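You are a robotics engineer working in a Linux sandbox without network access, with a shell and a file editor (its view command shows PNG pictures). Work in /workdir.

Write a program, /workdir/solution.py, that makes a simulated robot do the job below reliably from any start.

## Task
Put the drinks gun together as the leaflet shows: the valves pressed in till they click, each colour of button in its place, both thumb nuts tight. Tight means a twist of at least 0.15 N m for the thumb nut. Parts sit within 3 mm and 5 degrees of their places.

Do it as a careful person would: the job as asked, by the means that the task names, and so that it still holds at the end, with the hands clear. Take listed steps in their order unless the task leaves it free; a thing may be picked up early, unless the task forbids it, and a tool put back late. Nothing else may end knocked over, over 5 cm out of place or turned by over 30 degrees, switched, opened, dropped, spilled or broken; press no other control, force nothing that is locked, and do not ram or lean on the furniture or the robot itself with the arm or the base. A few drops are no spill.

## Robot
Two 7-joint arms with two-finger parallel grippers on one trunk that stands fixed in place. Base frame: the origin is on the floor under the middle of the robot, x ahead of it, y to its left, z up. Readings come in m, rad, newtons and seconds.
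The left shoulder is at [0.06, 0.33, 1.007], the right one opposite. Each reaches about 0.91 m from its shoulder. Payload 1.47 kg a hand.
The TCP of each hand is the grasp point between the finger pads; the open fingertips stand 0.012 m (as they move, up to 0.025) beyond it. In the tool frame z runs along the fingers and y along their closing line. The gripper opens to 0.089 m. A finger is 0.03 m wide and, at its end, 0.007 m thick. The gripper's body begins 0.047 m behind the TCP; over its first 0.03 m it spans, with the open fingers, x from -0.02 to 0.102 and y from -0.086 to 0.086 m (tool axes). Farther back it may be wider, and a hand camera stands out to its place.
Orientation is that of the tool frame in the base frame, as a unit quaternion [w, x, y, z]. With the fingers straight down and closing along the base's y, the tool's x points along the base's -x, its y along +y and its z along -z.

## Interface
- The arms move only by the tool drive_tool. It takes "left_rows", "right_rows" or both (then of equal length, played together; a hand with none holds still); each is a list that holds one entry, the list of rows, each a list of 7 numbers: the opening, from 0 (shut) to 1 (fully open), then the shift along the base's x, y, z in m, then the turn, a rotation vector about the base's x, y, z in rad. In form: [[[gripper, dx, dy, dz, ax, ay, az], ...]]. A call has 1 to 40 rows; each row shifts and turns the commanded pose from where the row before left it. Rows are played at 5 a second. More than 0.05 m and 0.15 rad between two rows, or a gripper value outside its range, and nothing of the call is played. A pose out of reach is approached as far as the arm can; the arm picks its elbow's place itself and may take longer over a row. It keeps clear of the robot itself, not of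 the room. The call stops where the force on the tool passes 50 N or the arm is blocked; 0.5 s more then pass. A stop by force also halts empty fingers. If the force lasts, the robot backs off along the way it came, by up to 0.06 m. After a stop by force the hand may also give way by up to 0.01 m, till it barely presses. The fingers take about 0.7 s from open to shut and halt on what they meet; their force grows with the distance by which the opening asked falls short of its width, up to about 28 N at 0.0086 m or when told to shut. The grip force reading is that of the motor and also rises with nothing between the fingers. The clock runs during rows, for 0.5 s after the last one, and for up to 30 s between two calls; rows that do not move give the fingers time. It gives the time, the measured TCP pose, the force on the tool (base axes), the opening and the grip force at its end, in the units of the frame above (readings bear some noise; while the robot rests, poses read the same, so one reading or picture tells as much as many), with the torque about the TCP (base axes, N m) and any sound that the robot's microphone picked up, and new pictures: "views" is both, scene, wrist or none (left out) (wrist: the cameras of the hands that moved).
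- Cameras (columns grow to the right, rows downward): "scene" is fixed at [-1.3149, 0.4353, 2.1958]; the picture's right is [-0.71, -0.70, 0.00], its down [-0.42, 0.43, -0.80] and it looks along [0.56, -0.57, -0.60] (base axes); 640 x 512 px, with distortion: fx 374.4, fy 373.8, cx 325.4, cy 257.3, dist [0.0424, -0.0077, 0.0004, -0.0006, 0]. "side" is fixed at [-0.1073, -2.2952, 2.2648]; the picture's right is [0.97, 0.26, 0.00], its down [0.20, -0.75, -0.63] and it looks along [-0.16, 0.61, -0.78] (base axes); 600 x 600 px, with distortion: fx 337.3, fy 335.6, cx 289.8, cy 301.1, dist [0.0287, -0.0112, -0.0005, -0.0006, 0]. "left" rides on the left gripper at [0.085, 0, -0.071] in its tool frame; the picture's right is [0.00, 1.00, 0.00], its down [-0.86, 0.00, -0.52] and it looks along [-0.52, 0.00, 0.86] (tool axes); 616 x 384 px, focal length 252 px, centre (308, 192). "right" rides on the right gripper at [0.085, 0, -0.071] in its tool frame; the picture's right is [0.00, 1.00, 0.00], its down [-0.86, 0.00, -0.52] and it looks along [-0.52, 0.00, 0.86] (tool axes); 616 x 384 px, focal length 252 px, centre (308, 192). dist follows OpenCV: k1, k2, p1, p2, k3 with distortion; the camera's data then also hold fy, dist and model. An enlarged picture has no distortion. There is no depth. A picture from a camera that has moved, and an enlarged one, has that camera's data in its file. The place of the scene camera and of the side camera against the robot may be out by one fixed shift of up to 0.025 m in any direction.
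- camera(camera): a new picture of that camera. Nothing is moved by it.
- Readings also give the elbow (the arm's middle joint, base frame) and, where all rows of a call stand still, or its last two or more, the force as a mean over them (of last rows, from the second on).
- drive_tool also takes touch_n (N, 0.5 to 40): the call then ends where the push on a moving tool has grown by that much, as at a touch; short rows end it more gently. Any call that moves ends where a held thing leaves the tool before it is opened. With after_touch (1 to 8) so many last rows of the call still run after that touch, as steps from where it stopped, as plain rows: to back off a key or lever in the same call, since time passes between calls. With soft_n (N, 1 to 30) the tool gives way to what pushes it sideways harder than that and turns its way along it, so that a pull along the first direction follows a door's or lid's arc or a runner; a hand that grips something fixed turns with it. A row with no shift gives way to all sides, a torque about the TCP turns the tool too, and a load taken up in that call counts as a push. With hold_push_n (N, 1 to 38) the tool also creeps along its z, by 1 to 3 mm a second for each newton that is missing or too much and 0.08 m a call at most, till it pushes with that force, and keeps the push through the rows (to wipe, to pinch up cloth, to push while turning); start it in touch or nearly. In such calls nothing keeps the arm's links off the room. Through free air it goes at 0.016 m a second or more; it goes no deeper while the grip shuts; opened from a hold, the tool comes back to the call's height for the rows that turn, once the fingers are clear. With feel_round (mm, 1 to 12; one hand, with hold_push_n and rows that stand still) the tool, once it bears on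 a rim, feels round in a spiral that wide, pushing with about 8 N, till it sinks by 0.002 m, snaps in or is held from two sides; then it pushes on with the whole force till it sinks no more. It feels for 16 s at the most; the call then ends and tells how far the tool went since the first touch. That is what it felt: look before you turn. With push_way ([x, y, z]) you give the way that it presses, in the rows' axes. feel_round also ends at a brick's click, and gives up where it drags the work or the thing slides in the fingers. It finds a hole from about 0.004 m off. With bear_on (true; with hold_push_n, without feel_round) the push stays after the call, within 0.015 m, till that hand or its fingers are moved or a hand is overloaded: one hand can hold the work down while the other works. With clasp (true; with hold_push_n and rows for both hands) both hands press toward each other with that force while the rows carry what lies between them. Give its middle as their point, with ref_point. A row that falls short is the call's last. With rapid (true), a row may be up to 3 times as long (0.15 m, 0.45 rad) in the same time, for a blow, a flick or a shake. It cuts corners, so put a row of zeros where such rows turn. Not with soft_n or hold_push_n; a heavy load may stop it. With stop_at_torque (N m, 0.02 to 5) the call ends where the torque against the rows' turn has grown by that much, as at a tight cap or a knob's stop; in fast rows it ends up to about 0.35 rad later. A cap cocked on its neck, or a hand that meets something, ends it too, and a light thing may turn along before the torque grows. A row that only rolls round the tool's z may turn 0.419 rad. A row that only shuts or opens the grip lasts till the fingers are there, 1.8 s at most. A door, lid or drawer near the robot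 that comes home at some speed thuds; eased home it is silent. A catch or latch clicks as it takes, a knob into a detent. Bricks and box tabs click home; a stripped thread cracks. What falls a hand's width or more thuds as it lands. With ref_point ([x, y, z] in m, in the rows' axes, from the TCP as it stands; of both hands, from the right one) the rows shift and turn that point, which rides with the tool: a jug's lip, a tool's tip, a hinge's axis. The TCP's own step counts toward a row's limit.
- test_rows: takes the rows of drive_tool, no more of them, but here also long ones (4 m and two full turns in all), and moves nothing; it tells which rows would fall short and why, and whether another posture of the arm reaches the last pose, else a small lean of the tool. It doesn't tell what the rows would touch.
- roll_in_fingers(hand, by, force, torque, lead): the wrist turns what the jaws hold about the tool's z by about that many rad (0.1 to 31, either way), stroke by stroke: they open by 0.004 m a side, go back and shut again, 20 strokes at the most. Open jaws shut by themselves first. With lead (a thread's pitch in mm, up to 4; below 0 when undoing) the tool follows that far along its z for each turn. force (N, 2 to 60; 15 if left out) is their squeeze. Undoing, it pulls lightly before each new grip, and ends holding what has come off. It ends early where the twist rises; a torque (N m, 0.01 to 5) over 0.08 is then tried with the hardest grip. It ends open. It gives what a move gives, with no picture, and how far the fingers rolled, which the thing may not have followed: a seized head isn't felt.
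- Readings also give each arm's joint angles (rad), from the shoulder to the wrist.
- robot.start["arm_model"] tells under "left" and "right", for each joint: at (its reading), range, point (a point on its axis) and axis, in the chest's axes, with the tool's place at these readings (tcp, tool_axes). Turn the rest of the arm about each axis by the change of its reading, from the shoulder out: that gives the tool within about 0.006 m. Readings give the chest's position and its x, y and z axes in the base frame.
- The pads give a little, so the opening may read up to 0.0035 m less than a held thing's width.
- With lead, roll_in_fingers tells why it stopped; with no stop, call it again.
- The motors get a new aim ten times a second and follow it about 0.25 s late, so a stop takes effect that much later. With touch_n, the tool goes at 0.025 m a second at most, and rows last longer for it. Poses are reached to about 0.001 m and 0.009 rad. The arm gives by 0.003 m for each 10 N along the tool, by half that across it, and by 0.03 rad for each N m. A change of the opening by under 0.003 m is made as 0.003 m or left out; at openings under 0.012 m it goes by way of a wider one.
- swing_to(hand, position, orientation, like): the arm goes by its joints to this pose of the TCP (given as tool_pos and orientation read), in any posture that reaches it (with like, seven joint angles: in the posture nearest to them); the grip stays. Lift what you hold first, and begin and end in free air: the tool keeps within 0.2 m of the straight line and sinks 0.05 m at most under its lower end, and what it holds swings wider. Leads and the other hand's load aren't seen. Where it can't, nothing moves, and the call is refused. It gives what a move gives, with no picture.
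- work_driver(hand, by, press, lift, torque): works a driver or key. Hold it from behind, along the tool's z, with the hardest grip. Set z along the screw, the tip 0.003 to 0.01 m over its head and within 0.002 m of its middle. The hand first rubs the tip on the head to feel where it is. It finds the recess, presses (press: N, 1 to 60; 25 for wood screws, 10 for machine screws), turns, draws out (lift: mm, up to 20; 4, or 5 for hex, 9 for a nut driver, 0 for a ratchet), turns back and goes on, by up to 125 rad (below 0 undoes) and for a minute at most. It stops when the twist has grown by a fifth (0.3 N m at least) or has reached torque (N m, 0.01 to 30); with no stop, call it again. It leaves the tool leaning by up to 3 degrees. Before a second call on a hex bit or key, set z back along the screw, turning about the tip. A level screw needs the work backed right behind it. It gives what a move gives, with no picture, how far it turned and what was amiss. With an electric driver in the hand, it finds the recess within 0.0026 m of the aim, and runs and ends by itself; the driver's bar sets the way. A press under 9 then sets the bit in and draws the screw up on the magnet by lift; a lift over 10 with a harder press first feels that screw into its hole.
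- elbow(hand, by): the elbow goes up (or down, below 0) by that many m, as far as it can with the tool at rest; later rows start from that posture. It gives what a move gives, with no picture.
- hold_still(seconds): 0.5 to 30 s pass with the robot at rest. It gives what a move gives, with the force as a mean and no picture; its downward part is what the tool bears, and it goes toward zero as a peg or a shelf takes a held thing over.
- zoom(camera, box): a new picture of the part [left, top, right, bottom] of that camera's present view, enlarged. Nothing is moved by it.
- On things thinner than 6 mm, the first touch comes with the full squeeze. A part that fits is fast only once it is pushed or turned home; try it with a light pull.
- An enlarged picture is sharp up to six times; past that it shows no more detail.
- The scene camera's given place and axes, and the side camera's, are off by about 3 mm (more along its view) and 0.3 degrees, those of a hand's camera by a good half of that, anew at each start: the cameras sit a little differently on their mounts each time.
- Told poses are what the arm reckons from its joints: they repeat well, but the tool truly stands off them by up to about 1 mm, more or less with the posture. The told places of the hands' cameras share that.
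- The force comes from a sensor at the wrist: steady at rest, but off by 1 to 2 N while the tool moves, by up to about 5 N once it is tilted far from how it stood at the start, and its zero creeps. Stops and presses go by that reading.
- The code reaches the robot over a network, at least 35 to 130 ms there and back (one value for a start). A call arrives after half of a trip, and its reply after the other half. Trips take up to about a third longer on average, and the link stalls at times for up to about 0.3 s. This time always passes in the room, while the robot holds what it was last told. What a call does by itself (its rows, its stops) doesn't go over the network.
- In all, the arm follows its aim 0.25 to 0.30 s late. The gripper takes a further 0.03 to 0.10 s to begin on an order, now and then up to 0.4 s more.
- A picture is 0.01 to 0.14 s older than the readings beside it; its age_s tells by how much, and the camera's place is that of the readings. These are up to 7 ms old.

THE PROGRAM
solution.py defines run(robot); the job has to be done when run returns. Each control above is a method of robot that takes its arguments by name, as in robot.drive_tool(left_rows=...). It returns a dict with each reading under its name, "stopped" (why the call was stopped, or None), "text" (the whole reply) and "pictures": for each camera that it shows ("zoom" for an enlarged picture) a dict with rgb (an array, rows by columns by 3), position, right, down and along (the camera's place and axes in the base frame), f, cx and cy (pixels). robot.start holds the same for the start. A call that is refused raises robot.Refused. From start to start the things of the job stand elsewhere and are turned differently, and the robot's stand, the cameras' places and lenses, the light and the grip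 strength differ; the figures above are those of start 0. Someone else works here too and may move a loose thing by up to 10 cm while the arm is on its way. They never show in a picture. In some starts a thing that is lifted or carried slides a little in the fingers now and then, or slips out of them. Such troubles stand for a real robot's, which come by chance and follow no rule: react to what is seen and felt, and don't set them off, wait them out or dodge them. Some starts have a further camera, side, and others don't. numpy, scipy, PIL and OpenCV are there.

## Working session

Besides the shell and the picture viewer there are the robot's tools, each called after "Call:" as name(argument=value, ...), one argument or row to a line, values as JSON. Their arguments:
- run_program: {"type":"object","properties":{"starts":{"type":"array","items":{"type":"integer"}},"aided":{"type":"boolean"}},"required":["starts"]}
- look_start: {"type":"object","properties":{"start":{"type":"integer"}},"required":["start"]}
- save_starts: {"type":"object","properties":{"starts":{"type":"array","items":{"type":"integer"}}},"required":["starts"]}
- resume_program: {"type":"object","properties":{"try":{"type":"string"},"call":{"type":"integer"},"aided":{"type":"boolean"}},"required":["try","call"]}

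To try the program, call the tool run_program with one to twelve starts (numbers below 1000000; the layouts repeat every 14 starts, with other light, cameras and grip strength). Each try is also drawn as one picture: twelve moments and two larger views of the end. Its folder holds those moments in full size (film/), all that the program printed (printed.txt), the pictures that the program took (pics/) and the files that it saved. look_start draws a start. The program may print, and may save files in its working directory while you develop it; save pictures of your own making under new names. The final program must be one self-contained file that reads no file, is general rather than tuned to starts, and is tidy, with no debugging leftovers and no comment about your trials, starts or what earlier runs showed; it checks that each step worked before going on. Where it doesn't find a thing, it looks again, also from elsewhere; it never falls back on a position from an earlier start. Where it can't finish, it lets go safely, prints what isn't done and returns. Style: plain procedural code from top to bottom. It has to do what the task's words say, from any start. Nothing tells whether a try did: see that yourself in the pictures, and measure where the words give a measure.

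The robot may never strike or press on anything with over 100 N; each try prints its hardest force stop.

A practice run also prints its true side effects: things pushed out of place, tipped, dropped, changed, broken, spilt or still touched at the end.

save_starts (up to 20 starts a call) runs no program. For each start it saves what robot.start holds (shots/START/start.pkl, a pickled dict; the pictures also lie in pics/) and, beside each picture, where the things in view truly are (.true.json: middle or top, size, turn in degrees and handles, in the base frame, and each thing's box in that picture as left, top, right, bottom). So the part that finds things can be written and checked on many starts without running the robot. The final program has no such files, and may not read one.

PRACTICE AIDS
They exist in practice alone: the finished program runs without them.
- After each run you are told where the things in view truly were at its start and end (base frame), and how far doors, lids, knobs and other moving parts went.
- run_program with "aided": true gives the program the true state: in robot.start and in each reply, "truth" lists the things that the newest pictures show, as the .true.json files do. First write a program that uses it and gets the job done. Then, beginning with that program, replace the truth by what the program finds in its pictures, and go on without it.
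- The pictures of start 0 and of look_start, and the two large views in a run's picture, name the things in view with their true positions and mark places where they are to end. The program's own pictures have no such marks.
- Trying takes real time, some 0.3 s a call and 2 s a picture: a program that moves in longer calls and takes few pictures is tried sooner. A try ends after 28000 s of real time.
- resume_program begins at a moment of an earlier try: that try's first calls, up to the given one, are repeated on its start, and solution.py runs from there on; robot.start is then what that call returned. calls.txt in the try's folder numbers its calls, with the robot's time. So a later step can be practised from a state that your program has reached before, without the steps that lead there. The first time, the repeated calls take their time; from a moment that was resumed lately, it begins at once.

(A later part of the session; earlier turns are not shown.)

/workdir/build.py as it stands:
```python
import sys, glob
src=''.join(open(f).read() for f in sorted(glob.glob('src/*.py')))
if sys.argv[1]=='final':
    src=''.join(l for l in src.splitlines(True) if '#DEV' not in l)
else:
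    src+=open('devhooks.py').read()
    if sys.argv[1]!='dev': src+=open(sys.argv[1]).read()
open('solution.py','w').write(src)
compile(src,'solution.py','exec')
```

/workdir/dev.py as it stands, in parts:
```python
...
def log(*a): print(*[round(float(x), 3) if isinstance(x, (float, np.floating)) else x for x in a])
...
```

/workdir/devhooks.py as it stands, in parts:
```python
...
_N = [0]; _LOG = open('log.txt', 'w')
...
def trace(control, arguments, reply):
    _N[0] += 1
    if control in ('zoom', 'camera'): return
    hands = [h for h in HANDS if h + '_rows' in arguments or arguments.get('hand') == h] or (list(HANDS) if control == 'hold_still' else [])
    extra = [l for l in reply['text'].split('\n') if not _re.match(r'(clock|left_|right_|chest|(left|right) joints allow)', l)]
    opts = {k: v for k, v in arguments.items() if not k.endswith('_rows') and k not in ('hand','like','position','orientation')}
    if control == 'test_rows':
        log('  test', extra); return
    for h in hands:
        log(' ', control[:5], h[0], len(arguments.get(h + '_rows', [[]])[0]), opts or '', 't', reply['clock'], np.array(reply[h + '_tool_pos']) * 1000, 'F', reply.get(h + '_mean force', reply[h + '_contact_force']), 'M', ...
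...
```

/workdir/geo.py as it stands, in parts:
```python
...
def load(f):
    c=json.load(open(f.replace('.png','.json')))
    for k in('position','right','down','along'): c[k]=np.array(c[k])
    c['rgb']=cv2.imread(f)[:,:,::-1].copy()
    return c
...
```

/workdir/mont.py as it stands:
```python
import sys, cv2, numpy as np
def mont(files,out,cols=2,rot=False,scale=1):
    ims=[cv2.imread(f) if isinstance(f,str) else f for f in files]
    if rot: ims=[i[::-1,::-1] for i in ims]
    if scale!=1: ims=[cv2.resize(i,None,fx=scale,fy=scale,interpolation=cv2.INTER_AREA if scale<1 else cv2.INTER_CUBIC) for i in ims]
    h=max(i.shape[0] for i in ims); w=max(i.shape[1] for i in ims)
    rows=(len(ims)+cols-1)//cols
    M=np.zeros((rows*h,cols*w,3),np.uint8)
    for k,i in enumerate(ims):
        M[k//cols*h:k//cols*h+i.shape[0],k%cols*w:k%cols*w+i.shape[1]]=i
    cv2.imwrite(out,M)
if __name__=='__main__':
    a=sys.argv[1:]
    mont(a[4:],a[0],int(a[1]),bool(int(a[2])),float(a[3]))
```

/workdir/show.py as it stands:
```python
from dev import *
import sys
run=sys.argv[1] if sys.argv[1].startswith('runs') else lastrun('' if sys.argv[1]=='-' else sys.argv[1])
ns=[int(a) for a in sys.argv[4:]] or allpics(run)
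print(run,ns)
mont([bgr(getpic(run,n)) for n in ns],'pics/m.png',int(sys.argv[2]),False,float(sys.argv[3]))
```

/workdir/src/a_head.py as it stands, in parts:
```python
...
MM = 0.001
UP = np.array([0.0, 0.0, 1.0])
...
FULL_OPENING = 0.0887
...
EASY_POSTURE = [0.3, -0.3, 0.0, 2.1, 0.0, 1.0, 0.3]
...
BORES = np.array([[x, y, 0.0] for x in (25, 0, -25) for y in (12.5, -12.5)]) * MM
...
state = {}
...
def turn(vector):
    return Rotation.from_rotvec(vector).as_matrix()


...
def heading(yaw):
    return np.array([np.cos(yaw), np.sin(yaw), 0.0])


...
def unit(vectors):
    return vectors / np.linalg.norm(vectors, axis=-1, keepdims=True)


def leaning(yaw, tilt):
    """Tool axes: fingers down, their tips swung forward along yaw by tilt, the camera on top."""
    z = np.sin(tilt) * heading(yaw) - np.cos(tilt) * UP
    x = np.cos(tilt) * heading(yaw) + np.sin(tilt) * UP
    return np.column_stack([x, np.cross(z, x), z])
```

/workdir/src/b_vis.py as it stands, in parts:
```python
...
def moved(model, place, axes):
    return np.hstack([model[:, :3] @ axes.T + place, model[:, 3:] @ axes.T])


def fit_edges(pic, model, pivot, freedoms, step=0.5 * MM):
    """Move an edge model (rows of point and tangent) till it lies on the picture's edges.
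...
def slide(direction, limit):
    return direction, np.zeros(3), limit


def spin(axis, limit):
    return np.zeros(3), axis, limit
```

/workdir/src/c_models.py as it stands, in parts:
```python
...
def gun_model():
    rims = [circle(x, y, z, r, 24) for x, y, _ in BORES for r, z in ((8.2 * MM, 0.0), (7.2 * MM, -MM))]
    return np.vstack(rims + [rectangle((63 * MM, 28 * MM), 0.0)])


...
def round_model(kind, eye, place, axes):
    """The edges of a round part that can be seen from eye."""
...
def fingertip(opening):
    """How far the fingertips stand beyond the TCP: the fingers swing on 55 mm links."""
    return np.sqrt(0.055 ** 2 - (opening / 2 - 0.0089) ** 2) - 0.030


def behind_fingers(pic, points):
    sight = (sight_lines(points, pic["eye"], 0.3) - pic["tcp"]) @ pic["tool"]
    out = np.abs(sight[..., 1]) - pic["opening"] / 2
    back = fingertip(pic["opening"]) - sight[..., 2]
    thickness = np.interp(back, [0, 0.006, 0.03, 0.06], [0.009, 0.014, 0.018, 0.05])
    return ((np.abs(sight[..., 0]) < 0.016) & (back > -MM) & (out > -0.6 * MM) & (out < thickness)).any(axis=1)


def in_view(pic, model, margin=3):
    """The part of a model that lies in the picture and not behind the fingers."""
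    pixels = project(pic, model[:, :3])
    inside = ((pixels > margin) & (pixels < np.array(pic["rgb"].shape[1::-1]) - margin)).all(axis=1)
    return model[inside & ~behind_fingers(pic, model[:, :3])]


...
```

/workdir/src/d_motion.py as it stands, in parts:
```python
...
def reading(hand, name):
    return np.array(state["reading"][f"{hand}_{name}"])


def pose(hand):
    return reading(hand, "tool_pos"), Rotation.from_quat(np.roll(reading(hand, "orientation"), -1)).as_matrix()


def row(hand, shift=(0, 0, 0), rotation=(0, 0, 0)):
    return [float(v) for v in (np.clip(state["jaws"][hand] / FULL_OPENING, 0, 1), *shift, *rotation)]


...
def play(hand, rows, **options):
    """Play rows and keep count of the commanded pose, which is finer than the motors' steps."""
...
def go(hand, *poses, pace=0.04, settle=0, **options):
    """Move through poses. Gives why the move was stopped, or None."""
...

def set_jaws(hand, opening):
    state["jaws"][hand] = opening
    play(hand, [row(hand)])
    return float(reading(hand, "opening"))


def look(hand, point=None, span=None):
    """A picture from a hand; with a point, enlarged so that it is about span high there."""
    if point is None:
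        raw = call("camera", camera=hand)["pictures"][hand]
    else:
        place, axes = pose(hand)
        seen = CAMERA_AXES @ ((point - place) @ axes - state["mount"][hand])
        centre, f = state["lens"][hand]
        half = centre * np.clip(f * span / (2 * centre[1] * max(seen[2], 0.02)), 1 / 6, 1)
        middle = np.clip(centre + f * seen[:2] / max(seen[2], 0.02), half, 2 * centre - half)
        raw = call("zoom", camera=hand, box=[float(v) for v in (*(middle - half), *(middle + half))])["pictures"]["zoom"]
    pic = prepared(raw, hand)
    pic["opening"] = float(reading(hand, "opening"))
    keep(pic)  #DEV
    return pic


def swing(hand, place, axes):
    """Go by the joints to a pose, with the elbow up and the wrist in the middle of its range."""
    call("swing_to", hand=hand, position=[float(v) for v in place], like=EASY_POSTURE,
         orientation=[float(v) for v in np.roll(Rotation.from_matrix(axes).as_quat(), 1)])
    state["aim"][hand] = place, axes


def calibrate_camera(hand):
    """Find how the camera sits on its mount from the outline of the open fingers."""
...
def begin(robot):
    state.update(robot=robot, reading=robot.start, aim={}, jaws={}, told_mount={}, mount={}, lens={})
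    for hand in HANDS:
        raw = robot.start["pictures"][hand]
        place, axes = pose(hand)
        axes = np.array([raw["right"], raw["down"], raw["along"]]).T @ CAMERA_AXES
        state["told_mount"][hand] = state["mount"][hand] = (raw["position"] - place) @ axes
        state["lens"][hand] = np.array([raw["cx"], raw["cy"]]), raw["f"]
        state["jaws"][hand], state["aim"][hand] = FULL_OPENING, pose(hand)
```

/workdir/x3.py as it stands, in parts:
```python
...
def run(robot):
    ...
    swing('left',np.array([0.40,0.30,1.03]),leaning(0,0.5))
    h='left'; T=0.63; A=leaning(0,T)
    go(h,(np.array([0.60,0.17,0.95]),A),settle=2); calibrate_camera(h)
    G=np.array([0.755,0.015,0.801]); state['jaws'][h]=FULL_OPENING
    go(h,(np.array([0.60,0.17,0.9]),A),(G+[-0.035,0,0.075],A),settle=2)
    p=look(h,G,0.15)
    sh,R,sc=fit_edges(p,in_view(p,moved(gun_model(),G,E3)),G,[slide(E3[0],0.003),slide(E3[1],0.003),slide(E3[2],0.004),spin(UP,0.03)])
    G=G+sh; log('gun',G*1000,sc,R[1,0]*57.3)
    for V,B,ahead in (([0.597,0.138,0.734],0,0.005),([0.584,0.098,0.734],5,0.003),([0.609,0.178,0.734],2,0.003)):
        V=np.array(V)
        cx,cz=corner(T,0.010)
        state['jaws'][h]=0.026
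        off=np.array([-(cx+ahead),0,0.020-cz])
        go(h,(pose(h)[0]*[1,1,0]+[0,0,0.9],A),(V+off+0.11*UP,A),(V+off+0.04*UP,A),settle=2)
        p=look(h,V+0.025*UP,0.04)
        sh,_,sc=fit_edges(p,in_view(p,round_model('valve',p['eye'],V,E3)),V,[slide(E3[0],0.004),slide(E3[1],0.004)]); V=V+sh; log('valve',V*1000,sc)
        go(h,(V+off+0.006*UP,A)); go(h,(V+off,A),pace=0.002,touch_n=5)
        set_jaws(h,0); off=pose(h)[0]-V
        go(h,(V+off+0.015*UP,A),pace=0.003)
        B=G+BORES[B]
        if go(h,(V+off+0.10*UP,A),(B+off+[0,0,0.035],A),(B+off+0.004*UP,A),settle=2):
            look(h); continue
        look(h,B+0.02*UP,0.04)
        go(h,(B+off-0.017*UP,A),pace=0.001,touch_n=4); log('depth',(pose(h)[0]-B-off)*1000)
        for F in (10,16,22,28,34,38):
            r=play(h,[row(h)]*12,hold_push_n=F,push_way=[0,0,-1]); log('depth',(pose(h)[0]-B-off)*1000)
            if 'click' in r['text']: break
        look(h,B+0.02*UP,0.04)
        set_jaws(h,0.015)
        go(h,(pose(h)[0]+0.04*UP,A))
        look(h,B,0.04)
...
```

```bash
cd /workdir; cat > t3.py <<'E'
from dev import *
import re
st=pickle.load(open('shots/0/start.pkl','rb')); m=st['arm_model']['left']
ch=np.array(st['chest position']); CA=np.array(st['chest axes'])
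def chain(q):
    R=np.eye(3); t=np.zeros(3); P=[];A=[]
    for p,a,q0,qi in zip(m['point'],m['axis'],m['at'],q):
        p=R@np.array(p)+t; a=R@unit(np.array(a)); P.append(p);A.append(a)
        r=turn(a*(qi-q0)); R=r@R; t=r@(t-p)+p
    tcp=R@np.array(m['tcp'])+t
    P=np.array(P);A=np.array(A)
    J=np.vstack([np.cross(A,tcp-P).T,A.T])
    return tcp+ch,R@np.array(m['tool_axes']).T,J
L=open('runs/010_start0/log.txt').read().split('\n')
def get(n):
    l=[l for l in L if l.startswith(f'[{n}]') and 'drive' in l][0]
    g=re.findall(r'\[([-\d\.\s,e]+)\]',l)[1:]
    g=[x for x in g if x!='0, 0, -1']
    return [np.array([float(v) for v in x.replace(',',' ').split()]) for x in g[:4]]
K=np.array([1500,1500,1000,1000,1000,800,800.])
for n0,ns in ((14,range(15,21)),(33,range(34,40)),(52,range(53,59))):
    p0,F0,M0,q0=get(n0)
    for n in ns:
        p,F,M,q=get(n); tcp,R,J=chain(q); w=np.r_[F,M]
        d=J@np.diag(1/K)@J.T@w
        Ct=R@np.diag([.15,.15,.3])@R.T
        print(n,F,'meas-start',p-p0,'servo',d*1000,'tool',Ct@F,M*30,'q',q)
E
python3 t3.py
```

```text
15 [-2.92  1.74  8.34] meas-start [ 1.4 -0.5 -1.7] servo [ 1.73 -0.44  4.78 -3.02 -7.11 -0.04] tool [-1.18  0.25  2.28] [ 1.2  0.9 -0.9] q [ 0.44  0.89 -0.02  1.31 -0.6   0.43  0.92]
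16 [-5.25  3.82 14.2 ] meas-start [ 1.7 -0.8 -5.3] servo [  3.07  -0.1    8.03  -4.56 -11.91   0.75] tool [-2.1   0.57  3.86] [3.  1.8 0. ] q [ 0.45  0.89 -0.04  1.31 -0.6   0.41  0.93]
17 [-9.94  6.1  20.98] meas-start [ 1.7 -0.9 -5.5] servo [  4.15  -0.24  11.22  -6.28 -16.38   0.96] tool [-3.54  0.91  5.87] [5.4 3.9 0.6] q [ 0.45  0.89 -0.04  1.31 -0.6   0.41  0.93]
18 [-11.33   6.59  26.26] meas-start [ 2.9 -0.4 -8.3] servo [  5.26  -0.92  14.4   -8.67 -21.05   0.45] tool [-4.22  0.98  7.25] [6.3 3.3 0.6] q [ 0.46  0.9  -0.05  1.31 -0.61  0.4   0.94]
19 [-15.37   8.56  32.98] meas-start [ 2.9 -0.4 -8.6] servo [  6.36  -1.21  17.78 -10.74 -25.79   0.5 ] tool [-5.56  1.31  9.17] [8.7 6.9 1.5] q [ 0.46  0.9  -0.05  1.31 -0.61  0.39  0.95]
20 [-18.3   10.02  37.4 ] meas-start [ 2.8 -0.3 -9. ] servo [  7.16  -1.16  19.98 -11.7  -28.97   0.73] tool [-6.49  1.48 10.44] [9.3 6.3 1.5] q [ 0.46  0.9  -0.06  1.31 -0.61  0.39  0.95]
34 [-3.71  3.8   8.93] meas-start [ 0.4 -0.1  0. ] servo [ 2.    0.71  4.24 -2.24 -6.25  1.63] tool [-1.4   0.58  2.46] [ 3.9  1.8 -0.3] q [ 0.58  0.76 -0.13  1.5  -0.6   0.37  1.02]
35 [-5.82  4.67 13.18] meas-start [ 1.4 -0.2 -8.5] servo [ 2.67  0.27  6.14 -3.82 -8.93  1.41] tool [-2.13  0.7   3.67] [5.1 3.3 0.3] q [ 0.59  0.78 -0.14  1.5  -0.6   0.36  1.04]
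36 [-9.99  6.9  20.87] meas-start [ 1.6 -0.3 -8.9] servo [  3.97  -0.09   9.81  -6.49 -14.16   1.47] tool [-3.55  1.03  5.84] [6. 3. 0.] q [ 0.59  0.78 -0.15  1.5  -0.61  0.35  1.04]
37 [-11.29   8.64  26.67] meas-start [  2.2  -0.4 -10.9] servo [  5.41   0.09  12.75  -8.36 -18.54   2.22] tool [-4.24  1.3   7.35] [9.  4.5 0.3] q [ 0.6   0.79 -0.16  1.5  -0.61  0.34  1.05]
38 [-15.19  10.97  33.1 ] meas-start [  2.4  -0.1 -11.6] servo [  6.47   0.04  15.46 -10.15 -22.32   2.67] tool [-5.5   1.65  9.21] [10.8  7.2  1.2] q [ 0.6   0.79 -0.16  1.5  -0.61  0.34  1.06]
39 [-17.67  12.25  37.24] meas-start [  2.5  -0.1 -12. ] servo [  7.13  -0.27  17.09 -11.44 -24.59   2.62] tool [-6.3   1.86 10.43] [11.1  9.3  0.9] q [ 0.6   0.8  -0.16  1.5  -0.61  0.33  1.06]
53 [-4.95  2.87  8.91] meas-start [ 0.3 -0.5 -0.2] servo [ 1.63 -0.17  4.37 -2.69 -6.35  0.35] tool [-1.64  0.44  2.56] [ 2.1 -0.6  0. ] q [ 0.51  0.83 -0.09  1.41 -0.56  0.38  0.93]
54 [-5.51  2.87 14.73] meas-start [ 1.6 -1.6 -0.2] servo [  2.93  -1.07   8.32  -5.9  -12.35  -0.45] tool [-2.19  0.46  4.02] [ 2.4 -2.7 -0.3] q [ 0.51  0.83 -0.1   1.41 -0.56  0.36  0.94]
55 [-9.48  4.55 21.06] meas-start [ 1.5 -1.6 -0.3] servo [  3.89  -1.55  11.25  -8.03 -16.46  -0.64] tool [-3.47  0.72  5.85] [ 3.9 -1.5  0.3] q [ 0.52  0.83 -0.11  1.42 -0.57  0.35  0.95]
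56 [-13.63   6.43  27.31] meas-start [ 1.6 -1.9 -0.3] servo [  4.86  -1.75  14.12  -9.77 -20.53  -0.55] tool [-4.78  0.98  7.66] [4.5 0.6 0.6] q [ 0.52  0.83 -0.12  1.42 -0.57  0.35  0.95]
57 [-16.39   7.77  33.01] meas-start [ 1.5 -2.  -0.4] servo [  5.86  -2.12  17.16 -11.93 -24.9   -0.65] tool [-5.79  1.23  9.24] [6.  2.1 1.5] q [ 0.52  0.83 -0.12  1.42 -0.57  0.34  0.96]
58 [-19.14   9.13  37.51] meas-start [ 1.8 -2.3 -0.6] servo [  6.58  -2.27  19.31 -13.38 -27.88  -0.57] tool [-6.7   1.42 10.52] [7.2 3.  2.4] q [ 0.53  0.83 -0.13  1.42 -0.57  0.34  0.96]
```

```bash
cd /workdir; python3 - <<'E'
s=open('src/d_motion.py').read()
s=s.replace('''def look(hand, point=None''','''def give(hand):
    """How the tool's pose yields to a force and a torque on it, as a 6 x 6 matrix."""
    model = state["robot"].start["arm_model"][hand]
    axes, origin, joints = np.array(state["reading"]["chest axes"]).T, np.zeros(3), []
    for point, axis, start, angle in zip(model["point"], model["axis"], model["at"], reading(hand, "joint angles")):
        point, axis = axes @ point + origin, axes @ unit(np.array(axis))
        joints.append((point, axis))
        step = turn(axis * (angle - start))
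        axes, origin = step @ axes, step @ (origin - point) + point
    tcp = axes @ model["tcp"] + origin
    jacobian = np.array([[*np.cross(axis, tcp - point), *axis] for point, axis in joints]).T
    matrix = jacobian / JOINT_STIFFNESS @ jacobian.T
    tool = pose(hand)[1]
    matrix[:3, :3] += tool * TOOL_GIVE @ tool.T
    return matrix


def force(hand):
    return reading(hand, "contact_force") - state["rest_force"][hand]


def bear_down(hand, push, rows=2):
    """Lean on what the hand touches with this force, straight down. Gives the reply."""
    step = give(hand)[:, :3] @ (force(hand) - push * UP)
    return play(hand, [row(hand, step[:3] / rows, step[3:] / rows)] * rows + [row(hand)] * 2)


def look(hand, point=None''')
s=s.replace("state.update(robot=robot, reading=robot.start, aim={},","state.update(robot=robot, reading=robot.start, rest_force={}, aim={},")
open('src/d_motion.py','w').write(s)
s=open('src/a_head.py').read()
s=s.replace('''
EASY_POSTURE''','''JOINT_STIFFNESS = np.array([1150.0, 1150, 770, 770, 770, 615, 615])
TOOL_GIVE = np.array([0.15, 0.15, 0.3]) * MM
EASY_POSTURE''')
open('src/a_head.py','w').write(s)
s=open('devhooks.py').read()
s=s.replace("    if control == 'test_rows':","    extra = [l for l in extra if not l.startswith('stops so far')]\n    newkeys = [k for k in reply if not _re.match(r'(clock|left_|right_|chest|text|stopped|pictures|truth)', k)]\n    if newkeys: extra.append(str({k: reply[k] for k in newkeys}))\n    if control == 'test_rows':")
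open('devhooks.py','w').write(s)
s=open('x3.py').read()
a=s.index("        go(h,(B+off-0.017*UP,A),pace=0.001"); b=s.index("        look(h,B+0.02*UP,0.04)\n        set_jaws")
s=s[:a]+'''        state['rest_force'][h]=reading(h,'contact_force')
        go(h,(B+off-0.017*UP,A),pace=0.001,touch_n=4); log('depth',(pose(h)[0]-B-off)*1000)
        for F in (6,10,14,14,18,22,22,26,30,34,38,38):
            r=bear_down(h,F); log('depth',(pose(h)[0]-B-off)*1000, Rotation.from_matrix(pose(h)[1]@A.T).as_rotvec()*1000)
            if 'click' in r['text']: break
        log(r['text'])
        bear_down(h,0);bear_down(h,0)
'''+s[b:]
s=s.replace(",([0.609,0.178,0.734],2,0.003))",",)")
open('x3.py','w').write(s)
E
python3 build.py x3.py
```

```text
(no output)
```

Call:
run_program(
  starts=[0],
)

```text
start 0: the program ran to its end; ended at 86 s after 59 calls; force stops 0; side effects: none; picture: runs/011_start0/film.png
truly, at the start (base frame, m): red button middle [0.535, -0.042, 0.738], turned -108.0 degrees; yellow button middle [0.514, -0.13, 0.738], turned -64.0 degrees; green button middle [0.626, -0.137, 0.738], turned -82.0 degrees; orange button middle [0.672, -0.19, 0.738], turned -81.0 degrees; white button middle [0.63, -0.049, 0.738], turned -108.0 degrees; blue button middle [0.564, -0.119, 0.738], turned -62.0 degrees; retainer plate middle [0.774, 0.139, 0.744], turned -87.0 degrees; face plate middle [0.744, -0.095, 0.747], turned -112.0 degrees; valve cartridge middle [0.568, 0.19, 0.749], turned -107.0 degrees; valve cartridge middle [0.556, 0.15, 0.749], turned -107.0 degrees; valve cartridge middle [0.544, 0.11, 0.749], turned -107.0 degrees; valve cartridge middle [0.609, 0.178, 0.749], turned -107.0 degrees; valve cartridge middle [0.597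, 0.138, 0.749], turned -107.0 degrees; valve cartridge middle [0.584, 0.098, 0.749], turned -107.0 degrees; thumb nut middle [0.68, 0.097, 0.741], turned -66.0 degrees; thumb nut middle [0.716, -0.183, 0.741], turned -116.0 degrees
truly, at the end (base frame, m): red button middle [0.535, -0.042, 0.738], turned -108.0 degrees; yellow button middle [0.514, -0.13, 0.738], turned -64.0 degrees; green button middle [0.626, -0.137, 0.738], turned -82.0 degrees; orange button middle [0.672, -0.19, 0.738], turned -81.0 degrees; white button middle [0.63, -0.049, 0.738], turned -108.0 degrees; blue button middle [0.564, -0.119, 0.738], turned -62.0 degrees; retainer plate middle [0.774, 0.139, 0.744], turned -87.0 degrees; face plate middle [0.744, -0.095, 0.747], turned -112.0 degrees; valve cartridge middle [0.568, 0.19, 0.749], turned -107.0 degrees; valve cartridge middle [0.556, 0.15, 0.749], turned -107.0 degrees; valve cartridge middle [0.544, 0.11, 0.749], turned -107.0 degrees; valve cartridge middle [0.609, 0.178, 0.749], turned -107.0 degrees; valve cartridge middle [0.78, 0.027, 0.806], turned -106.0 degrees; valve cartridge middle [0.73, 0.002, 0.804], turned -106.0 degrees; thumb nut middle [0.68, 0.097, 0.741], turned -66.0 degrees; thumb nut middle [0.716, -0.183, 0.741], turned -116.0 degrees
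```

```bash
cd /workdir; ./L | grep -v miss | cut -c1-300 | tail -n +12
```

```text
[12] drive l 12 t 21.6 [773.1 27.3 854.9] F [0.37, -0.32, -0.17] M [-0.01, 0.02, -0.03] w 9.5 27.3 {"left joints allow a turn about the tool's z of": [4.189, -2.967]}
[14] drive l 21 {'touch_n': 4} t 24.6 [773.7 27.7 848.2] F [0.4, -0.1, 1.2] M [-0.01, -0.01, -0.03] w 9.5 28.2 stopped in row 11 (left hand): touch | {"left joints allow a turn about the tool's z of": [4.189, -2.967]}
[14] depth [ 0.2 0.35 -2.65]
[15] drive l 4 t 26.0 [773.6 27.5 847.5] F [-1.01, 0.23, 5.74] M [0.04, 0.0, 0.0] w 9.5 27.8 {"left joints allow a turn about the tool's z of": [4.189, -2.967]}
[15] depth [ 0.1 0.15 -3.35] [ 2.52 -2.12 -1.28]
[16] drive l 4 t 27.4 [773.5 27.7 846.6] F [1.75, -0.39, 8.72] M [-0.04, -0.13, -0.04] w 9.5 28.2 {"left joints allow a turn about the tool's z of": [4.189, -2.967]}
[16] depth [-0. 0.35 -4.25] [-1.9 -0.22 -0.62]
[17] drive l 4 t 28.9 [773.1 28.1 842.3] F [2.78, -1.0, 9.33] M [-0.08, -0.17, -0.05] w 9.5 28.0 {"left joints allow a turn about the tool's z of": [4.189, -2.967]}
[17] depth [-0.4 0.75 -8.55] [ 3.14 6.1 -3.18]
[18] drive l 4 t 30.3 [773.1 28.1 842.2] F [-1.5, 0.27, 14.75] M [0.0, -0.05, -0.04] w 9.5 27.8 {"left joints allow a turn about the tool's z of": [4.189, -2.967]}
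[18] depth [-0.4 0.75 -8.65] [ 3.14 6.1 -3.18]
[19] drive l 4 t 31.8 [772.9 28. 841.8] F [-0.59, 0.3, 17.59] M [0.03, -0.15, -0.03] w 9.5 28.0 {"left joints allow a turn about the tool's z of": [4.189, -2.967]}
[19] depth [-0.6 0.65 -9.05] [2.56 1.68 5.04]
[20] drive l 4 t 33.2 [773.1 27.9 841.2] F [1.45, -0.08, 21.18] M [-0.01, -0.2, -0.04] w 9.5 27.6 {"left joints allow a turn about the tool's z of": [4.189, -2.967]}
[20] depth [-0.4 0.55 -9.65] [3.18 3.58 3.14]
[21] drive l 4 t 34.7 [773.2 28. 841.2] F [0.11, -0.19, 21.84] M [-0.01, -0.15, -0.02] w 9.5 28.5 {"left joints allow a turn about the tool's z of": [4.189, -2.967]}
[21] depth [-0.3 0.65 -9.65] [1.9 6.1 0.62]
[22] drive l 4 t 36.1 [772.8 28.2 839.7] F [0.19, 0.33, 25.02] M [-0.01, -0.2, -0.05] w 9.5 28.0 {"left joints allow a turn about the tool's z of": [4.189, -2.967]}
[22] depth [ -0.7 0.85 -11.15] [ 4.42 6.1 -0.66]
[23] drive l 4 t 37.5 [772.2 28.2 833.7] F [1.89, -1.19, 23.86] M [-0.11, -0.16, -0.08] w 9.5 27.9 {"left joints allow a turn about the tool's z of": [4.189, -2.967]}
[23] depth [ -1.3 0.85 -17.15] [ 7.61 16.23 2.48]
[24] drive l 4 t 39.5 [772.1 28.2 833.7] F [-0.45, 1.06, 34.81] M [-0.07, 0.06, -0.03] w 9.5 28.1 stopped in row 4 (left hand): the arm was blocked; the commanded pose is now the measured one | {"left joints allow a turn about the tool's z of": [4.189, -2.967], 'stops so far': 1}
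[24] depth [ -1.4 0.85 -17.15] [ 5.09 14.33 3.76]
[25] drive l 4 t 41.4 [772.8 27.9 833.7] F [-1.84, 1.26, 37.94] M [-0.04, 0.15, -0.08] w 9.5 27.8 stopped in row 4 (left hand): the arm was blocked; the commanded pose is now the measured one | {"left joints allow a turn about the tool's z of": [4.189, -2.967], 'stops so far': 2}
[25] depth [ -0.7 0.55 -17.15] [ 5.71 16.23 1.86]
[26] drive l 4 t 43.4 [772.7 28. 833.7] F [-0.44, 0.56, 37.14] M [-0.04, 0.19, -0.07] w 9.5 27.5 stopped in row 4 (left hand): the arm was blocked; the commanded pose is now the measured one | {"left joints allow a turn about the tool's z of": [4.189, -2.967], 'stops so far': 3}
[26] depth [ -0.8 0.65 -17.15] [ 3.18 14.33 3.14]
[26] clock: 43.4
left_tool_pos: [0.7727, 0.028, 0.8337]
left_orientation: [-0.002, 0.953, 0.001, 0.303]
left_contact_force: [-0.9, 0.8, 2.9]
left_mean force: [-0.44, 0.56, 37.14]
left_moment: [-0.04, 0.19, -0.07]
left_opening: 0.0095
left_gripper_force: 27.5
left_joint angles: [0.452, 0.902, -0.033, 1.302, -0.565, 0.431, 0.897]
left_elbow: [0.297, 0.2169, 1.1482]
right_tool_pos: [0.3736, -0.1169, 1.0968]
right_orientation: [0.0, 0.0, 1.0, 0.0]
right_contact_force: [0.3, 0.0, -0.3]
right_mean force: [0.13, -0.21, -0.26]
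right_moment: [0.01, 0.06, -0.01]
right_opening: 0.0887
right_gripper_force: 0.0
right_joint angles: [0.972, -0.349, -0.304, 2.002, -0.103, 1.477, -2.445]
right_elbow: [0.0431, -0.3829, 1.2989]
left joints allow a turn about the tool's z of: [4.189, -2.967]
chest position: [-0.0002, -0.0, 1.007]
chest axes: [[1.0, 0.0, 0.0001], [0.0, 1.0, 0.0], [-0.0001, 0.0, 1.0]]
stops so far: 3
stopped in row 4 (left hand): the arm was blocked; the commanded pose is now the measured one
[27] drive l 4 t 44.8 [773.2 27.8 833.7] F [-2.34, 0.42, -1.17] M [-0.03, 0.07, -0.05] w 9.5 27.3 {"left joints allow a turn about the tool's z of": [4.189, -2.967], 'stops so far': 3}
[28] drive l 4 t 46.3 [772.8 27.4 833.7] F [0.79, 0.89, 1.11] M [-0.05, 0.06, -0.08] w 9.5 27.5 {"left joints allow a turn about the tool's z of": [4.189, -2.967], 'stops so far': 3}
[30] drive l 1 t 47.4 [772.1 28.5 833.8] F [0.73, 1.09, 2.57] M [-0.02, -0.06, -0.01] w 14.5 0.1 {"left joints allow a turn about the tool's z of": [4.189, -2.967], 'stops so far': 3}
[31] drive l 2 t 48.5 [773.1 28.4 872. ] F [-0.3, 0.1, 0.0] M [-0.02, -0.09, -0.05] w 14.7 0.1 {"left joints allow a turn about the tool's z of": [4.189, -2.967], 'stops so far': 3}
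[33] drive l 11 t 51.4 [579.4 98.4 821.6] F [0.2, -0.1, -0.1] M [-0.01, -0.04, -0.03] w 25.5 0.1 {"left joints allow a turn about the tool's z of": [4.712, -3.491], 'stops so far': 3}
[34] valve [584.59 98.2 734. ] 0.644
[35] drive l 1 t 52.5 [581. 97.9 788.4] F [1.1, 0.2, 0.7] M [-0.04, 0.16, -0.06] w 25.5 0.1 {"left joints allow a turn about the tool's z of": [5.061, -3.665], 'stops so far': 3}
[36] drive l 4 {'touch_n': 5} t 53.9 [580.1 98.2 782.2] F [0.1, 0.2, 0.3] M [-0.05, 0.0, -0.05] w 25.5 0.1 {"left joints allow a turn about the tool's z of": [5.061, -3.665], 'stops so far': 3}
[37] drive l 1 t 54.9 [580.1 98.2 782.1] F [-0.04, 0.22, 0.33] M [-0.05, -0.02, -0.06] w 9.5 27.7 {"left joints allow a turn about the tool's z of": [5.061, -3.665], 'stops so far': 3}
[38] drive l 5 t 56.6 [580.6 98. 795.2] F [-0.1, 0.2, -0.1] M [-0.04, -0.04, -0.05] w 9.5 28.1 {"left joints allow a turn about the tool's z of": [4.887, -3.491], 'stops so far': 3}
[39] drive l 11 t 59.4 [727.2 2.3 853. ] F [0.06, -0.35, -0.15] M [-0.03, -0.01, -0.05] w 9.5 28.1 {"left joints allow a turn about the tool's z of": [4.363, -2.967], 'stops so far': 3}
[41] drive l 22 {'touch_n': 4} t 61.5 [726.9 2.4 849.6] F [0.0, 0.0, -0.1] M [-0.02, -0.03, -0.03] w 9.5 27.8 stopped in row 7 (left hand): touch | {"left joints allow a turn about the tool's z of": [4.363, -2.967], 'stops so far': 3}
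[41] depth [ 0.86 -0.21 -0.35]
[42] drive l 4 t 62.9 [726.5 2.8 847.2] F [0.46, -0.62, 3.91] M [-0.06, -0.04, -0.04] w 9.5 27.9 {"left joints allow a turn about the tool's z of": [4.363, -2.967], 'stops so far': 3}
[42] depth [ 0.46 0.19 -2.75] [ 3.8 -2.12 1.24]
[43] drive l 4 t 64.4 [726.3 2.9 846. ] F [1.27, -0.44, 8.82] M [-0.03, -0.11, -0.03] w 9.5 27.4 {"left joints allow a turn about the tool's z of": [4.363, -2.967], 'stops so far': 3}
[43] depth [ 0.26 0.29 -3.95] [-0.62 -2.75 1.9 ]
[44] drive l 4 t 65.8 [725.9 3. 841.1] F [2.01, -1.05, 8.96] M [-0.05, -0.13, -0.02] w 9.5 27.6 {"left joints allow a turn about the tool's z of": [4.363, -2.967], 'stops so far': 3}
[44] depth [-0.14 0.39 -8.85] [ 4.42 4.2 -0.66]
[45] drive l 4 t 67.3 [726. 2.9 841. ] F [-0.09, 0.22, 14.55] M [-0.01, -0.08, -0.02] w 9.5 28.5 {"left joints allow a turn about the tool's z of": [4.363, -2.967], 'stops so far': 3}
[45] depth [-0.04 0.29 -8.95] [ 4.42 8. -0.66]
[46] drive l 4 t 68.7 [725.9 3. 840.7] F [-1.46, 0.34, 18.51] M [-0.01, -0.03, -0.04] w 9.5 27.6 {"left joints allow a turn about the tool's z of": [4.363, -2.967], 'stops so far': 3}
[46] depth [-0.14 0.39 -9.25] [ 5.04 6.1 -2.56]
[47] drive l 4 t 70.2 [726.1 2.7 840.2] F [-0.69, 0.42, 21.91] M [0.02, -0.08, -0.02] w 9.5 28.1 {"left joints allow a turn about the tool's z of": [4.363, -2.967], 'stops so far': 3}
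[47] depth [ 0.06 0.09 -9.75] [ 7.57 3.58 -3.85]
[48] drive l 4 t 71.6 [725.9 2.8 840.1] F [1.42, -0.22, 21.52] M [0.01, -0.2, -0.01] w 9.5 27.4 {"left joints allow a turn about the tool's z of": [4.363, -2.967], 'stops so far': 3}
[48] depth [-0.14 0.19 -9.85] [ 7.56 -0.22 -3.84]
[49] drive l 4 t 73.0 [725.8 3.1 839.4] F [0.89, -0.03, 24.87] M [0.0, -0.19, -0.03] w 9.5 28.3 {"left joints allow a turn about the tool's z of": [4.363, -2.967], 'stops so far': 3}
[49] depth [ -0.24 0.49 -10.55] [4.47 1.68 5.66]
[50] drive l 4 t 74.5 [725.5 2.8 833.6] F [2.26, -1.15, 23.81] M [-0.15, -0.18, -0.01] w 9.5 27.6 heard: snap | {"left joints allow a turn about the tool's z of": [4.363, -2.967], 'heard': 'snap', 'stops so far': 3}
[50] depth [ -0.54 0.19 -16.35] [8.23 8. 0.58]
[51] drive l 4 t 76.4 [725.6 3. 833.6] F [-1.02, 0.29, 34.83] M [-0.05, -0.03, -0.02] w 9.5 27.6 stopped in row 4 (left hand): the arm was blocked (hand on something outside); the commanded pose is now the measured one | {"left joints allow a turn about the tool's z of": [4.363, -2.967], 'stops so f
[51] depth [ -0.44 0.39 -16.35] [ 4.42 12.42 -0.66]
[52] drive l 4 t 78.4 [725.8 2.8 833.6] F [-2.43, 1.77, 37.9] M [-0.04, -0.01, -0.03] w 9.5 28.3 stopped in row 4 (left hand): the arm was blocked (hand on something outside); the commanded pose is now the measured one | {"left joints allow a turn about the tool's z of": [4.363, -2.967], 'stops so f
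[52] depth [ -0.24 0.19 -16.35] [ 6.32 12.42 -0.04]
[53] drive l 4 t 80.3 [725.5 2.8 833.6] F [-1.74, 0.64, 37.77] M [-0.06, -0.01, -0.05] w 9.5 27.6 stopped in row 4 (left hand): the arm was blocked (hand on something outside); the commanded pose is now the measured one | {"left joints allow a turn about the tool's z of": [4.363, -2.967], 'stops so 
[53] depth [ -0.54 0.19 -16.35] [ 4.42 8. -0.66]
[53] clock: 80.3
left_tool_pos: [0.7255, 0.0028, 0.8336]
left_orientation: [-0.002, 0.952, -0.001, 0.306]
left_contact_force: [-1.5, 1.2, 3.3]
left_mean force: [-1.74, 0.64, 37.77]
left_moment: [-0.06, -0.01, -0.05]
left_opening: 0.0095
left_gripper_force: 27.6
left_joint angles: [0.557, 0.794, -0.096, 1.484, -0.634, 0.382, 1.042]
left_elbow: [0.2712, 0.204, 1.1752]
right_tool_pos: [0.3735, -0.1173, 1.0968]
right_orientation: [0.0, 0.0, 1.0, 0.0]
right_contact_force: [0.1, 0.0, 0.4]
right_mean force: [0.09, -0.03, 0.26]
right_moment: [0.0, 0.01, -0.01]
right_opening: 0.0887
right_gripper_force: 0.0
right_joint angles: [0.972, -0.349, -0.304, 2.002, -0.103, 1.477, -2.445]
right_elbow: [0.0431, -0.3829, 1.2989]
left joints allow a turn about the tool's z of: [4.363, -2.967]
chest position: [-0.0001, -0.0, 1.007]
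chest axes: [[1.0, 0.0, 0.0001], [0.0, 1.0, 0.0], [-0.0001, 0.0, 1.0]]
stops so far: 6
stopped in row 4 (left hand): the arm was blocked (hand on something outside); the commanded pose is now the measured one
[54] drive l 4 t 81.8 [726.2 2.8 833.8] F [0.02, 0.04, -2.38] M [-0.04, -0.07, -0.03] w 9.5 27.9 {"left joints allow a turn about the tool's z of": [4.363, -2.967], 'stops so far': 6}
[55] drive l 4 t 83.2 [726.2 2.8 833.5] F [0.44, -0.34, 0.65] M [-0.08, 0.0, -0.01] w 9.5 27.7 {"left joints allow a turn about the tool's z of": [4.363, -2.967], 'stops so far': 6}
[57] drive l 1 t 84.4 [726.1 4.3 833.9] F [0.24, 0.54, 3.56] M [-0.01, -0.01, -0.04] w 14.5 0.0 {"left joints allow a turn about the tool's z of": [4.363, -2.967], 'stops so far': 6}
[58] drive l 2 t 85.4 [727. 4.4 872.2] F [-0.2, -0.1, 0.5] M [0.01, -0.02, -0.02] w 14.7 0.0 {"left joints allow a turn about the tool's z of": [4.189, -2.967], 'stops so far': 6}
```

```bash
cd /workdir; python3 - <<'E'
s=open('src/d_motion.py').read()
s=s.replace('state["robot"].start["arm_model"][hand]','state["arm_model"][hand]')
s=s.replace("state.update(robot=robot, reading=robot.start, rest_force={},",'state.update(robot=robot, reading=robot.start, arm_model=robot.start["arm_model"],\n                 rest_force={},')
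s=s.replace('''def set_jaws''','''def settle_at(hand, place, axes, tolerance=0.3 * MM):
    """Go to a pose in free air and correct what the motors' coarse steps leave over."""
    stopped = go(hand, (place, axes), pace=0.01, settle=1)
    for _ in range(4):
        miss = place - pose(hand)[0]
        if stopped or np.linalg.norm(miss[:2]) < tolerance:
            break
        stopped = play(hand, [row(hand, 0.7 * miss), row(hand)])["stopped"]
    return stopped


def set_jaws''')
open('src/d_motion.py','w').write(s)
s=open('src/c_models.py').read()
s=s.replace('''def behind_fingers''','''def corner_pose(point, yaw, tilt, opening):
    """The tool's pose with the middle between the pads' lowest corners at point."""
    axes = leaning(yaw, tilt)
    return point - axes @ [-0.015 if tilt >= 0 else 0.015, 0, fingertip(opening)], axes


def behind_fingers''')
open('src/c_models.py','w').write(s)
s=open('devhooks.py').read()
s=s.replace("r'(clock|left_|right_|chest|text|stopped|pictures|truth)'","r'(clock|left|right|chest|text|stopped|pictures|truth|stops|heard)'")
s+='''
def checkpoint(name):
    log('CHECKPOINT', name)
    _pk.dump((_N[0], {k: v for k, v in state.items() if k != 'robot'}), open(f'cp_{name}.pkl', 'wb'))
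def restore(robot, run, name):
    n, d = _pk.load(open(f'/workdir/runs/{run}/cp_{name}.pkl', 'rb')); _N[0] = n
    state.update(d); state['robot'] = robot
E3 = np.eye(3)
'''
open('devhooks.py','w').write(s)
E
cat > x4.py <<'E'
def up(p,dz): return p[0]+dz*UP,p[1]
def fit_gun(h,G,extra=None):
    state['jaws'][h]=FULL_OPENING; A=leaning(0,0.63)
    go(h,up(pose(h),0.9-pose(h)[0][2]),(G+[-0.035,0,0.075],A),settle=2)
    p=look(h,G,0.15)
    sh,R,sc=fit_edges(p,in_view(p,moved(gun_model(),G,E3)),G,[slide(E3[0],0.003),slide(E3[1],0.003),slide(E3[2],0.004),spin(UP,0.03)])
    G=G+sh; log('gun',G*1000,sc,R[1,0]*57.3); return G
def take_round(h,kind,V,yaw,T,height,ahead,w):
    state['jaws'][h]=w+0.014
    P=lambda: corner_pose(V+height*UP-ahead*heading(yaw),yaw,T,w)
    go(h,up(pose(h),0.9-pose(h)[0][2]),up(P(),0.11),up(P(),0.04),settle=2)
    p=look(h,V+0.02*UP,0.05)
    sh,_,sc=fit_edges(p,in_view(p,round_model(kind,p['eye'],V,E3)),V,[slide(E3[0],0.004),slide(E3[1],0.004)]); V=V+sh; log(kind,V*1000,sc)
    go(h,up(P(),0.015)); go(h,P(),pace=0.003,touch_n=5)
    set_jaws(h,0); p,a=pose(h); held=(V-p)@a
    go(h,up(P(),0.015),pace=0.004)
    return held
def run(robot):
    begin(robot)
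    swing('left',np.array([0.40,0.30,1.03]),leaning(0,0.5))
    h='left'; T=0.63; A=leaning(0,T)
    go(h,(np.array([0.60,0.17,0.95]),A),settle=2); calibrate_camera(h)
    G=state['G']=fit_gun(h,np.array([0.755,0.015,0.801]))
    for B,V in enumerate(([0.568,0.19],[0.556,0.15],[0.544,0.11],[0.609,0.178],[0.597,0.138],[0.584,0.098])):
        held=take_round(h,'valve',np.array(V+[0.734]),0,T,0.0185,0.002,0.01)
        B=G+BORES[B]; P=(B-A@held,A)
        if go(h,up(pose(h),0.09),up(P,0.035),up(P,0.008)):
            look(h); continue
        settle_at(h,*up(P,0.004))
        state['rest_force'][h]=reading(h,'contact_force')
        go(h,up(P,-0.006),pace=0.001,touch_n=4); log('depth',(pose(h)[0]-P[0])*1000)
        for F in (8,13,17):
            r=bear_down(h,F); d=(pose(h)[0]-P[0])*1000; log('depth',d)
            if d[2]<-7.5: break
        bear_down(h,0)
        set_jaws(h,0.014)
        Q=corner_pose(B+0.017*UP,0,T,0)
        go(h,up(pose(h),0.02),pace=0.01); set_jaws(h,0)
        settle_at(h,*up(Q,0.012),tolerance=0.0006)
        go(h,up(Q,-0.002),pace=0.001,touch_n=4); log('top',(pose(h)[0]-Q[0])*1000)
        for F in (14,20,25,30,34,38):
            r=bear_down(h,F); log('top',(pose(h)[0]-Q[0])*1000)
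            if 'heard' in r: break
        bear_down(h,0)
        go(h,up(pose(h),0.03),pace=0.01)
    checkpoint('valves')
    fit_gun(h,G)
E
python3 build.py x4.py
```

```text
(no output)
```

Call:
run_program(
  starts=[0],
)

```text
start 0: the program ran to its end; ended at 219 s after 148 calls; force stops 0; side effects: none; picture: runs/012_start0/film.png
truly, at the start (base frame, m): red button middle [0.535, -0.042, 0.738], turned -108.0 degrees; yellow button middle [0.514, -0.13, 0.738], turned -64.0 degrees; green button middle [0.626, -0.137, 0.738], turned -82.0 degrees; orange button middle [0.672, -0.19, 0.738], turned -81.0 degrees; white button middle [0.63, -0.049, 0.738], turned -108.0 degrees; blue button middle [0.564, -0.119, 0.738], turned -62.0 degrees; retainer plate middle [0.774, 0.139, 0.744], turned -87.0 degrees; face plate middle [0.744, -0.095, 0.747], turned -112.0 degrees; valve cartridge middle [0.568, 0.19, 0.749], turned -107.0 degrees; valve cartridge middle [0.556, 0.15, 0.749], turned -107.0 degrees; valve cartridge middle [0.544, 0.11, 0.749], turned -107.0 degrees; valve cartridge middle [0.609, 0.178, 0.749], turned -107.0 degrees; valve cartridge middle [0.597, 0.138, 0.749], turned -107.0 degrees; valve cartridge middle [0.584, 0.098, 0.749], turned -107.0 degrees; thumb nut middle [0.68, 0.097, 0.741], turned -66.0 degrees; thumb nut middle [0.716, -0.183, 0.741], turned -116.0 degrees
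truly, at the end (base frame, m): red button middle [0.535, -0.042, 0.738], turned -108.0 degrees; yellow button middle [0.514, -0.13, 0.738], turned -64.0 degrees; green button middle [0.626, -0.137, 0.738], turned -82.0 degrees; orange button middle [0.672, -0.19, 0.738], turned -81.0 degrees; white button middle [0.63, -0.049, 0.738], turned -108.0 degrees; blue button middle [0.564, -0.119, 0.738], turned -62.0 degrees; retainer plate middle [0.774, 0.139, 0.744], turned -87.0 degrees; face plate middle [0.744, -0.095, 0.747], turned -112.0 degrees; valve cartridge middle [0.779, 0.027, 0.804], turned -105.0 degrees; valve cartridge middle [0.779, 0.002, 0.803], turned -106.0 degrees; valve cartridge middle [0.518, 0.035, 0.736], turned 73.0 degrees; valve cartridge middle [0.754, 0.002, 0.803], turned -107.0 degrees; valve cartridge middle [0.729, 0.027, 0.803], turned -105.0 degrees; valve cartridge middle [0.729, 0.002, 0.803], turned -107.0 degrees; thumb nut middle [0.68, 0.097, 0.741], turned -66.0 degrees; thumb nut middle [0.716, -0.183, 0.741], turned -116.0 degrees
```

```bash
cd /workdir; ./L | grep -E 'depth|top|heard|valve|gun|CHECK|left the' | sed -E 's/drive.* F /F /; s/ M .* w / w /' | cut -c1-150 | tr '\n' ';' | sed 's/;\(\[[0-9]*\] valve\)/\n\1/g'
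```

```text
[5] gun [755.4 15.19 801.52] 0.769 0.254
[7] valve [568.34 190.75 734. ] 0.633;[18] F [0.7, 0.8, 0.8] w 9.5 28.3 stopped in row 10 (left hand): touch;[18] depth [ 0.23 0.05 -2.92];[19] depth [ 0.13 0.05 -5.42];[20] depth [ 0.23 0.35 -8.22];[26] F [0.2, 0.0, 1.2] w 0.0 22.6 stopped in row 12 (left hand): touch;[26] top [-0.22 -0.89 6.23];[27] top [-0.82 -0.59 5.23];[28] F [0.13, -0.57, 16.47] w 0.0 22.0 heard: snap;[28] top [-1.22 -0.49 0.93]
[32] valve [556.52 150.24 734. ] 0.658;[41] depth [ 0.19 -0.24 -2.31];[42] depth [ 0.09 0.06 -3.21];[43] depth [-0.01 0.16 -8.71];[49] F [0.3, 0.2, 0.8] w 0.0 22.7 stopped in row 13 (left hand): touch;[49] top [ 0.58 -0.29 6.13];[50] top [ 0.58 -0.09 5.73];[51] top [ 0.68 -0.09 5.23];[52] F [0.48, -0.43, 21.81] w 0.0 22.1 heard: snap;[52] top [-0.22 0.41 0.43]
[56] valve [544.68 110.33 734. ] 0.653;[61] F [0.0, 0.2, 0.6] w 0.0 23.0 stopped in row 4 (left hand): the held thing left the tool; the commanded pose is now the measured one
[64] valve [608.77 178.77 734. ] 0.652;[75] F [0.4, 0.0, 1.3] w 9.5 28.0 stopped in row 11 (left hand): touch;[75] depth [-0.16 0.02 -2.54];[76] depth [-0.26 0.12 -3.14];[77] depth [-0.26 0.22 -4.44];[78] depth [-0.66 0.42 -8.74];[84] F [0.3, 0.1, 0.5] w 0.0 22.1 stopped in row 12 (left hand): touch;[84] top [0.28 0.11 6.03];[85] top [0.38 0.11 5.83];[86] top [0.38 0.21 5.53];[87] top [ 0.88 -0.09 4.93];[88] top [ 0.78 -0.19 4.53];[89] F [-0.68, 0.28, 30.52] w 0.0 21.6 heard: snap | stopped in row 4 (left hand): the arm was blocked; the commanded pose is now the measured one;[89] top [-0.22 0.21 0.53]
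[93] valve [596.58 138.61 734. ] 0.638;[104] F [0.1, 0.4, 0.2] w 9.5 27.5 stopped in row 6 (left hand): touch;[104] depth [0.24 0.11 1.6 ];[105] depth [-0.46 0.61 -1.2 ];[106] depth [-0.66 0.71 -6.5 ];[107] depth [-0.56 0.61 -7. ];[113] F [0.2, 0.0, 1.0] w 0.0 21.6 stopped in row 12 (left hand): touch;[113] top [-0.22 -0.19 6.13];[114] top [-0.22 -0.19 5.93];[115] top [-0.72 -0.19 5.33];[116] top [-0.92 0.01 4.73];[117] F [1.04, -0.21, 25.18] w 0.0 22.0 heard: snap;[117] top [-0.92 0.11 0.33]
[121] valve [584.65 98.03 734. ] 0.642;[132] F [0.5, 0.1, 0.8] w 9.5 27.8 stopped in row 10 (left hand): touch;[132] depth [-0.45 -0.15 -2.23];[133] depth [-0.45 0.15 -3.13];[134] depth [-0.75 0.45 -8.33];[140] F [0.2, 0.0, 0.8] w 0.0 22.8 stopped in row 11 (left hand): touch;[140] top [0.78 0.11 6.53];[141] top [0.98 0.41 6.13];[142] top [0.28 0.21 5.33];[143] top [0.28 0.71 4.53];[144] F [2.06, -0.67, 25.16] w 0.0 22.8 heard: snap;[144] top [0.08 0.51 0.13];[146] CHECKPOINT valves;[148] gun [755.16 15.4 801.98] 0.767 -0.506;
```

```bash
cd /workdir; ./L | grep -E '^\[(59|60|61)\]'; python3 show.py - 2 1.2 62 148
```

```text
[59] drive l 1 t 90.9 [540.2 110.9 781.4] F [-0.03, 0.25, -0.05] M [-0.05, -0.02, -0.07] w 9.5 28.0 
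[60] drive l 4 t 92.3 [539.9 110.7 796. ] F [0.0, 0.1, -0.2] M [-0.02, -0.05, -0.05] w 9.5 28.0 
[60] miss [-0.25 0.37 -0.43] [ 3.18 -2.12 3.14]
[61] drive l 10 t 93.7 [550.8 107.3 885.7] F [0.0, 0.2, 0.6] M [-0.04, 0.01, -0.05] w 0.0 23.0 stopped in row 4 (left hand): the held thing left the tool; the commanded pose is now the measured one
[61] miss [-200.23 78.79 28.78] [ 3.18 -0.22 3.14]
/workdir/runs/012_start0 [62, 148]
```

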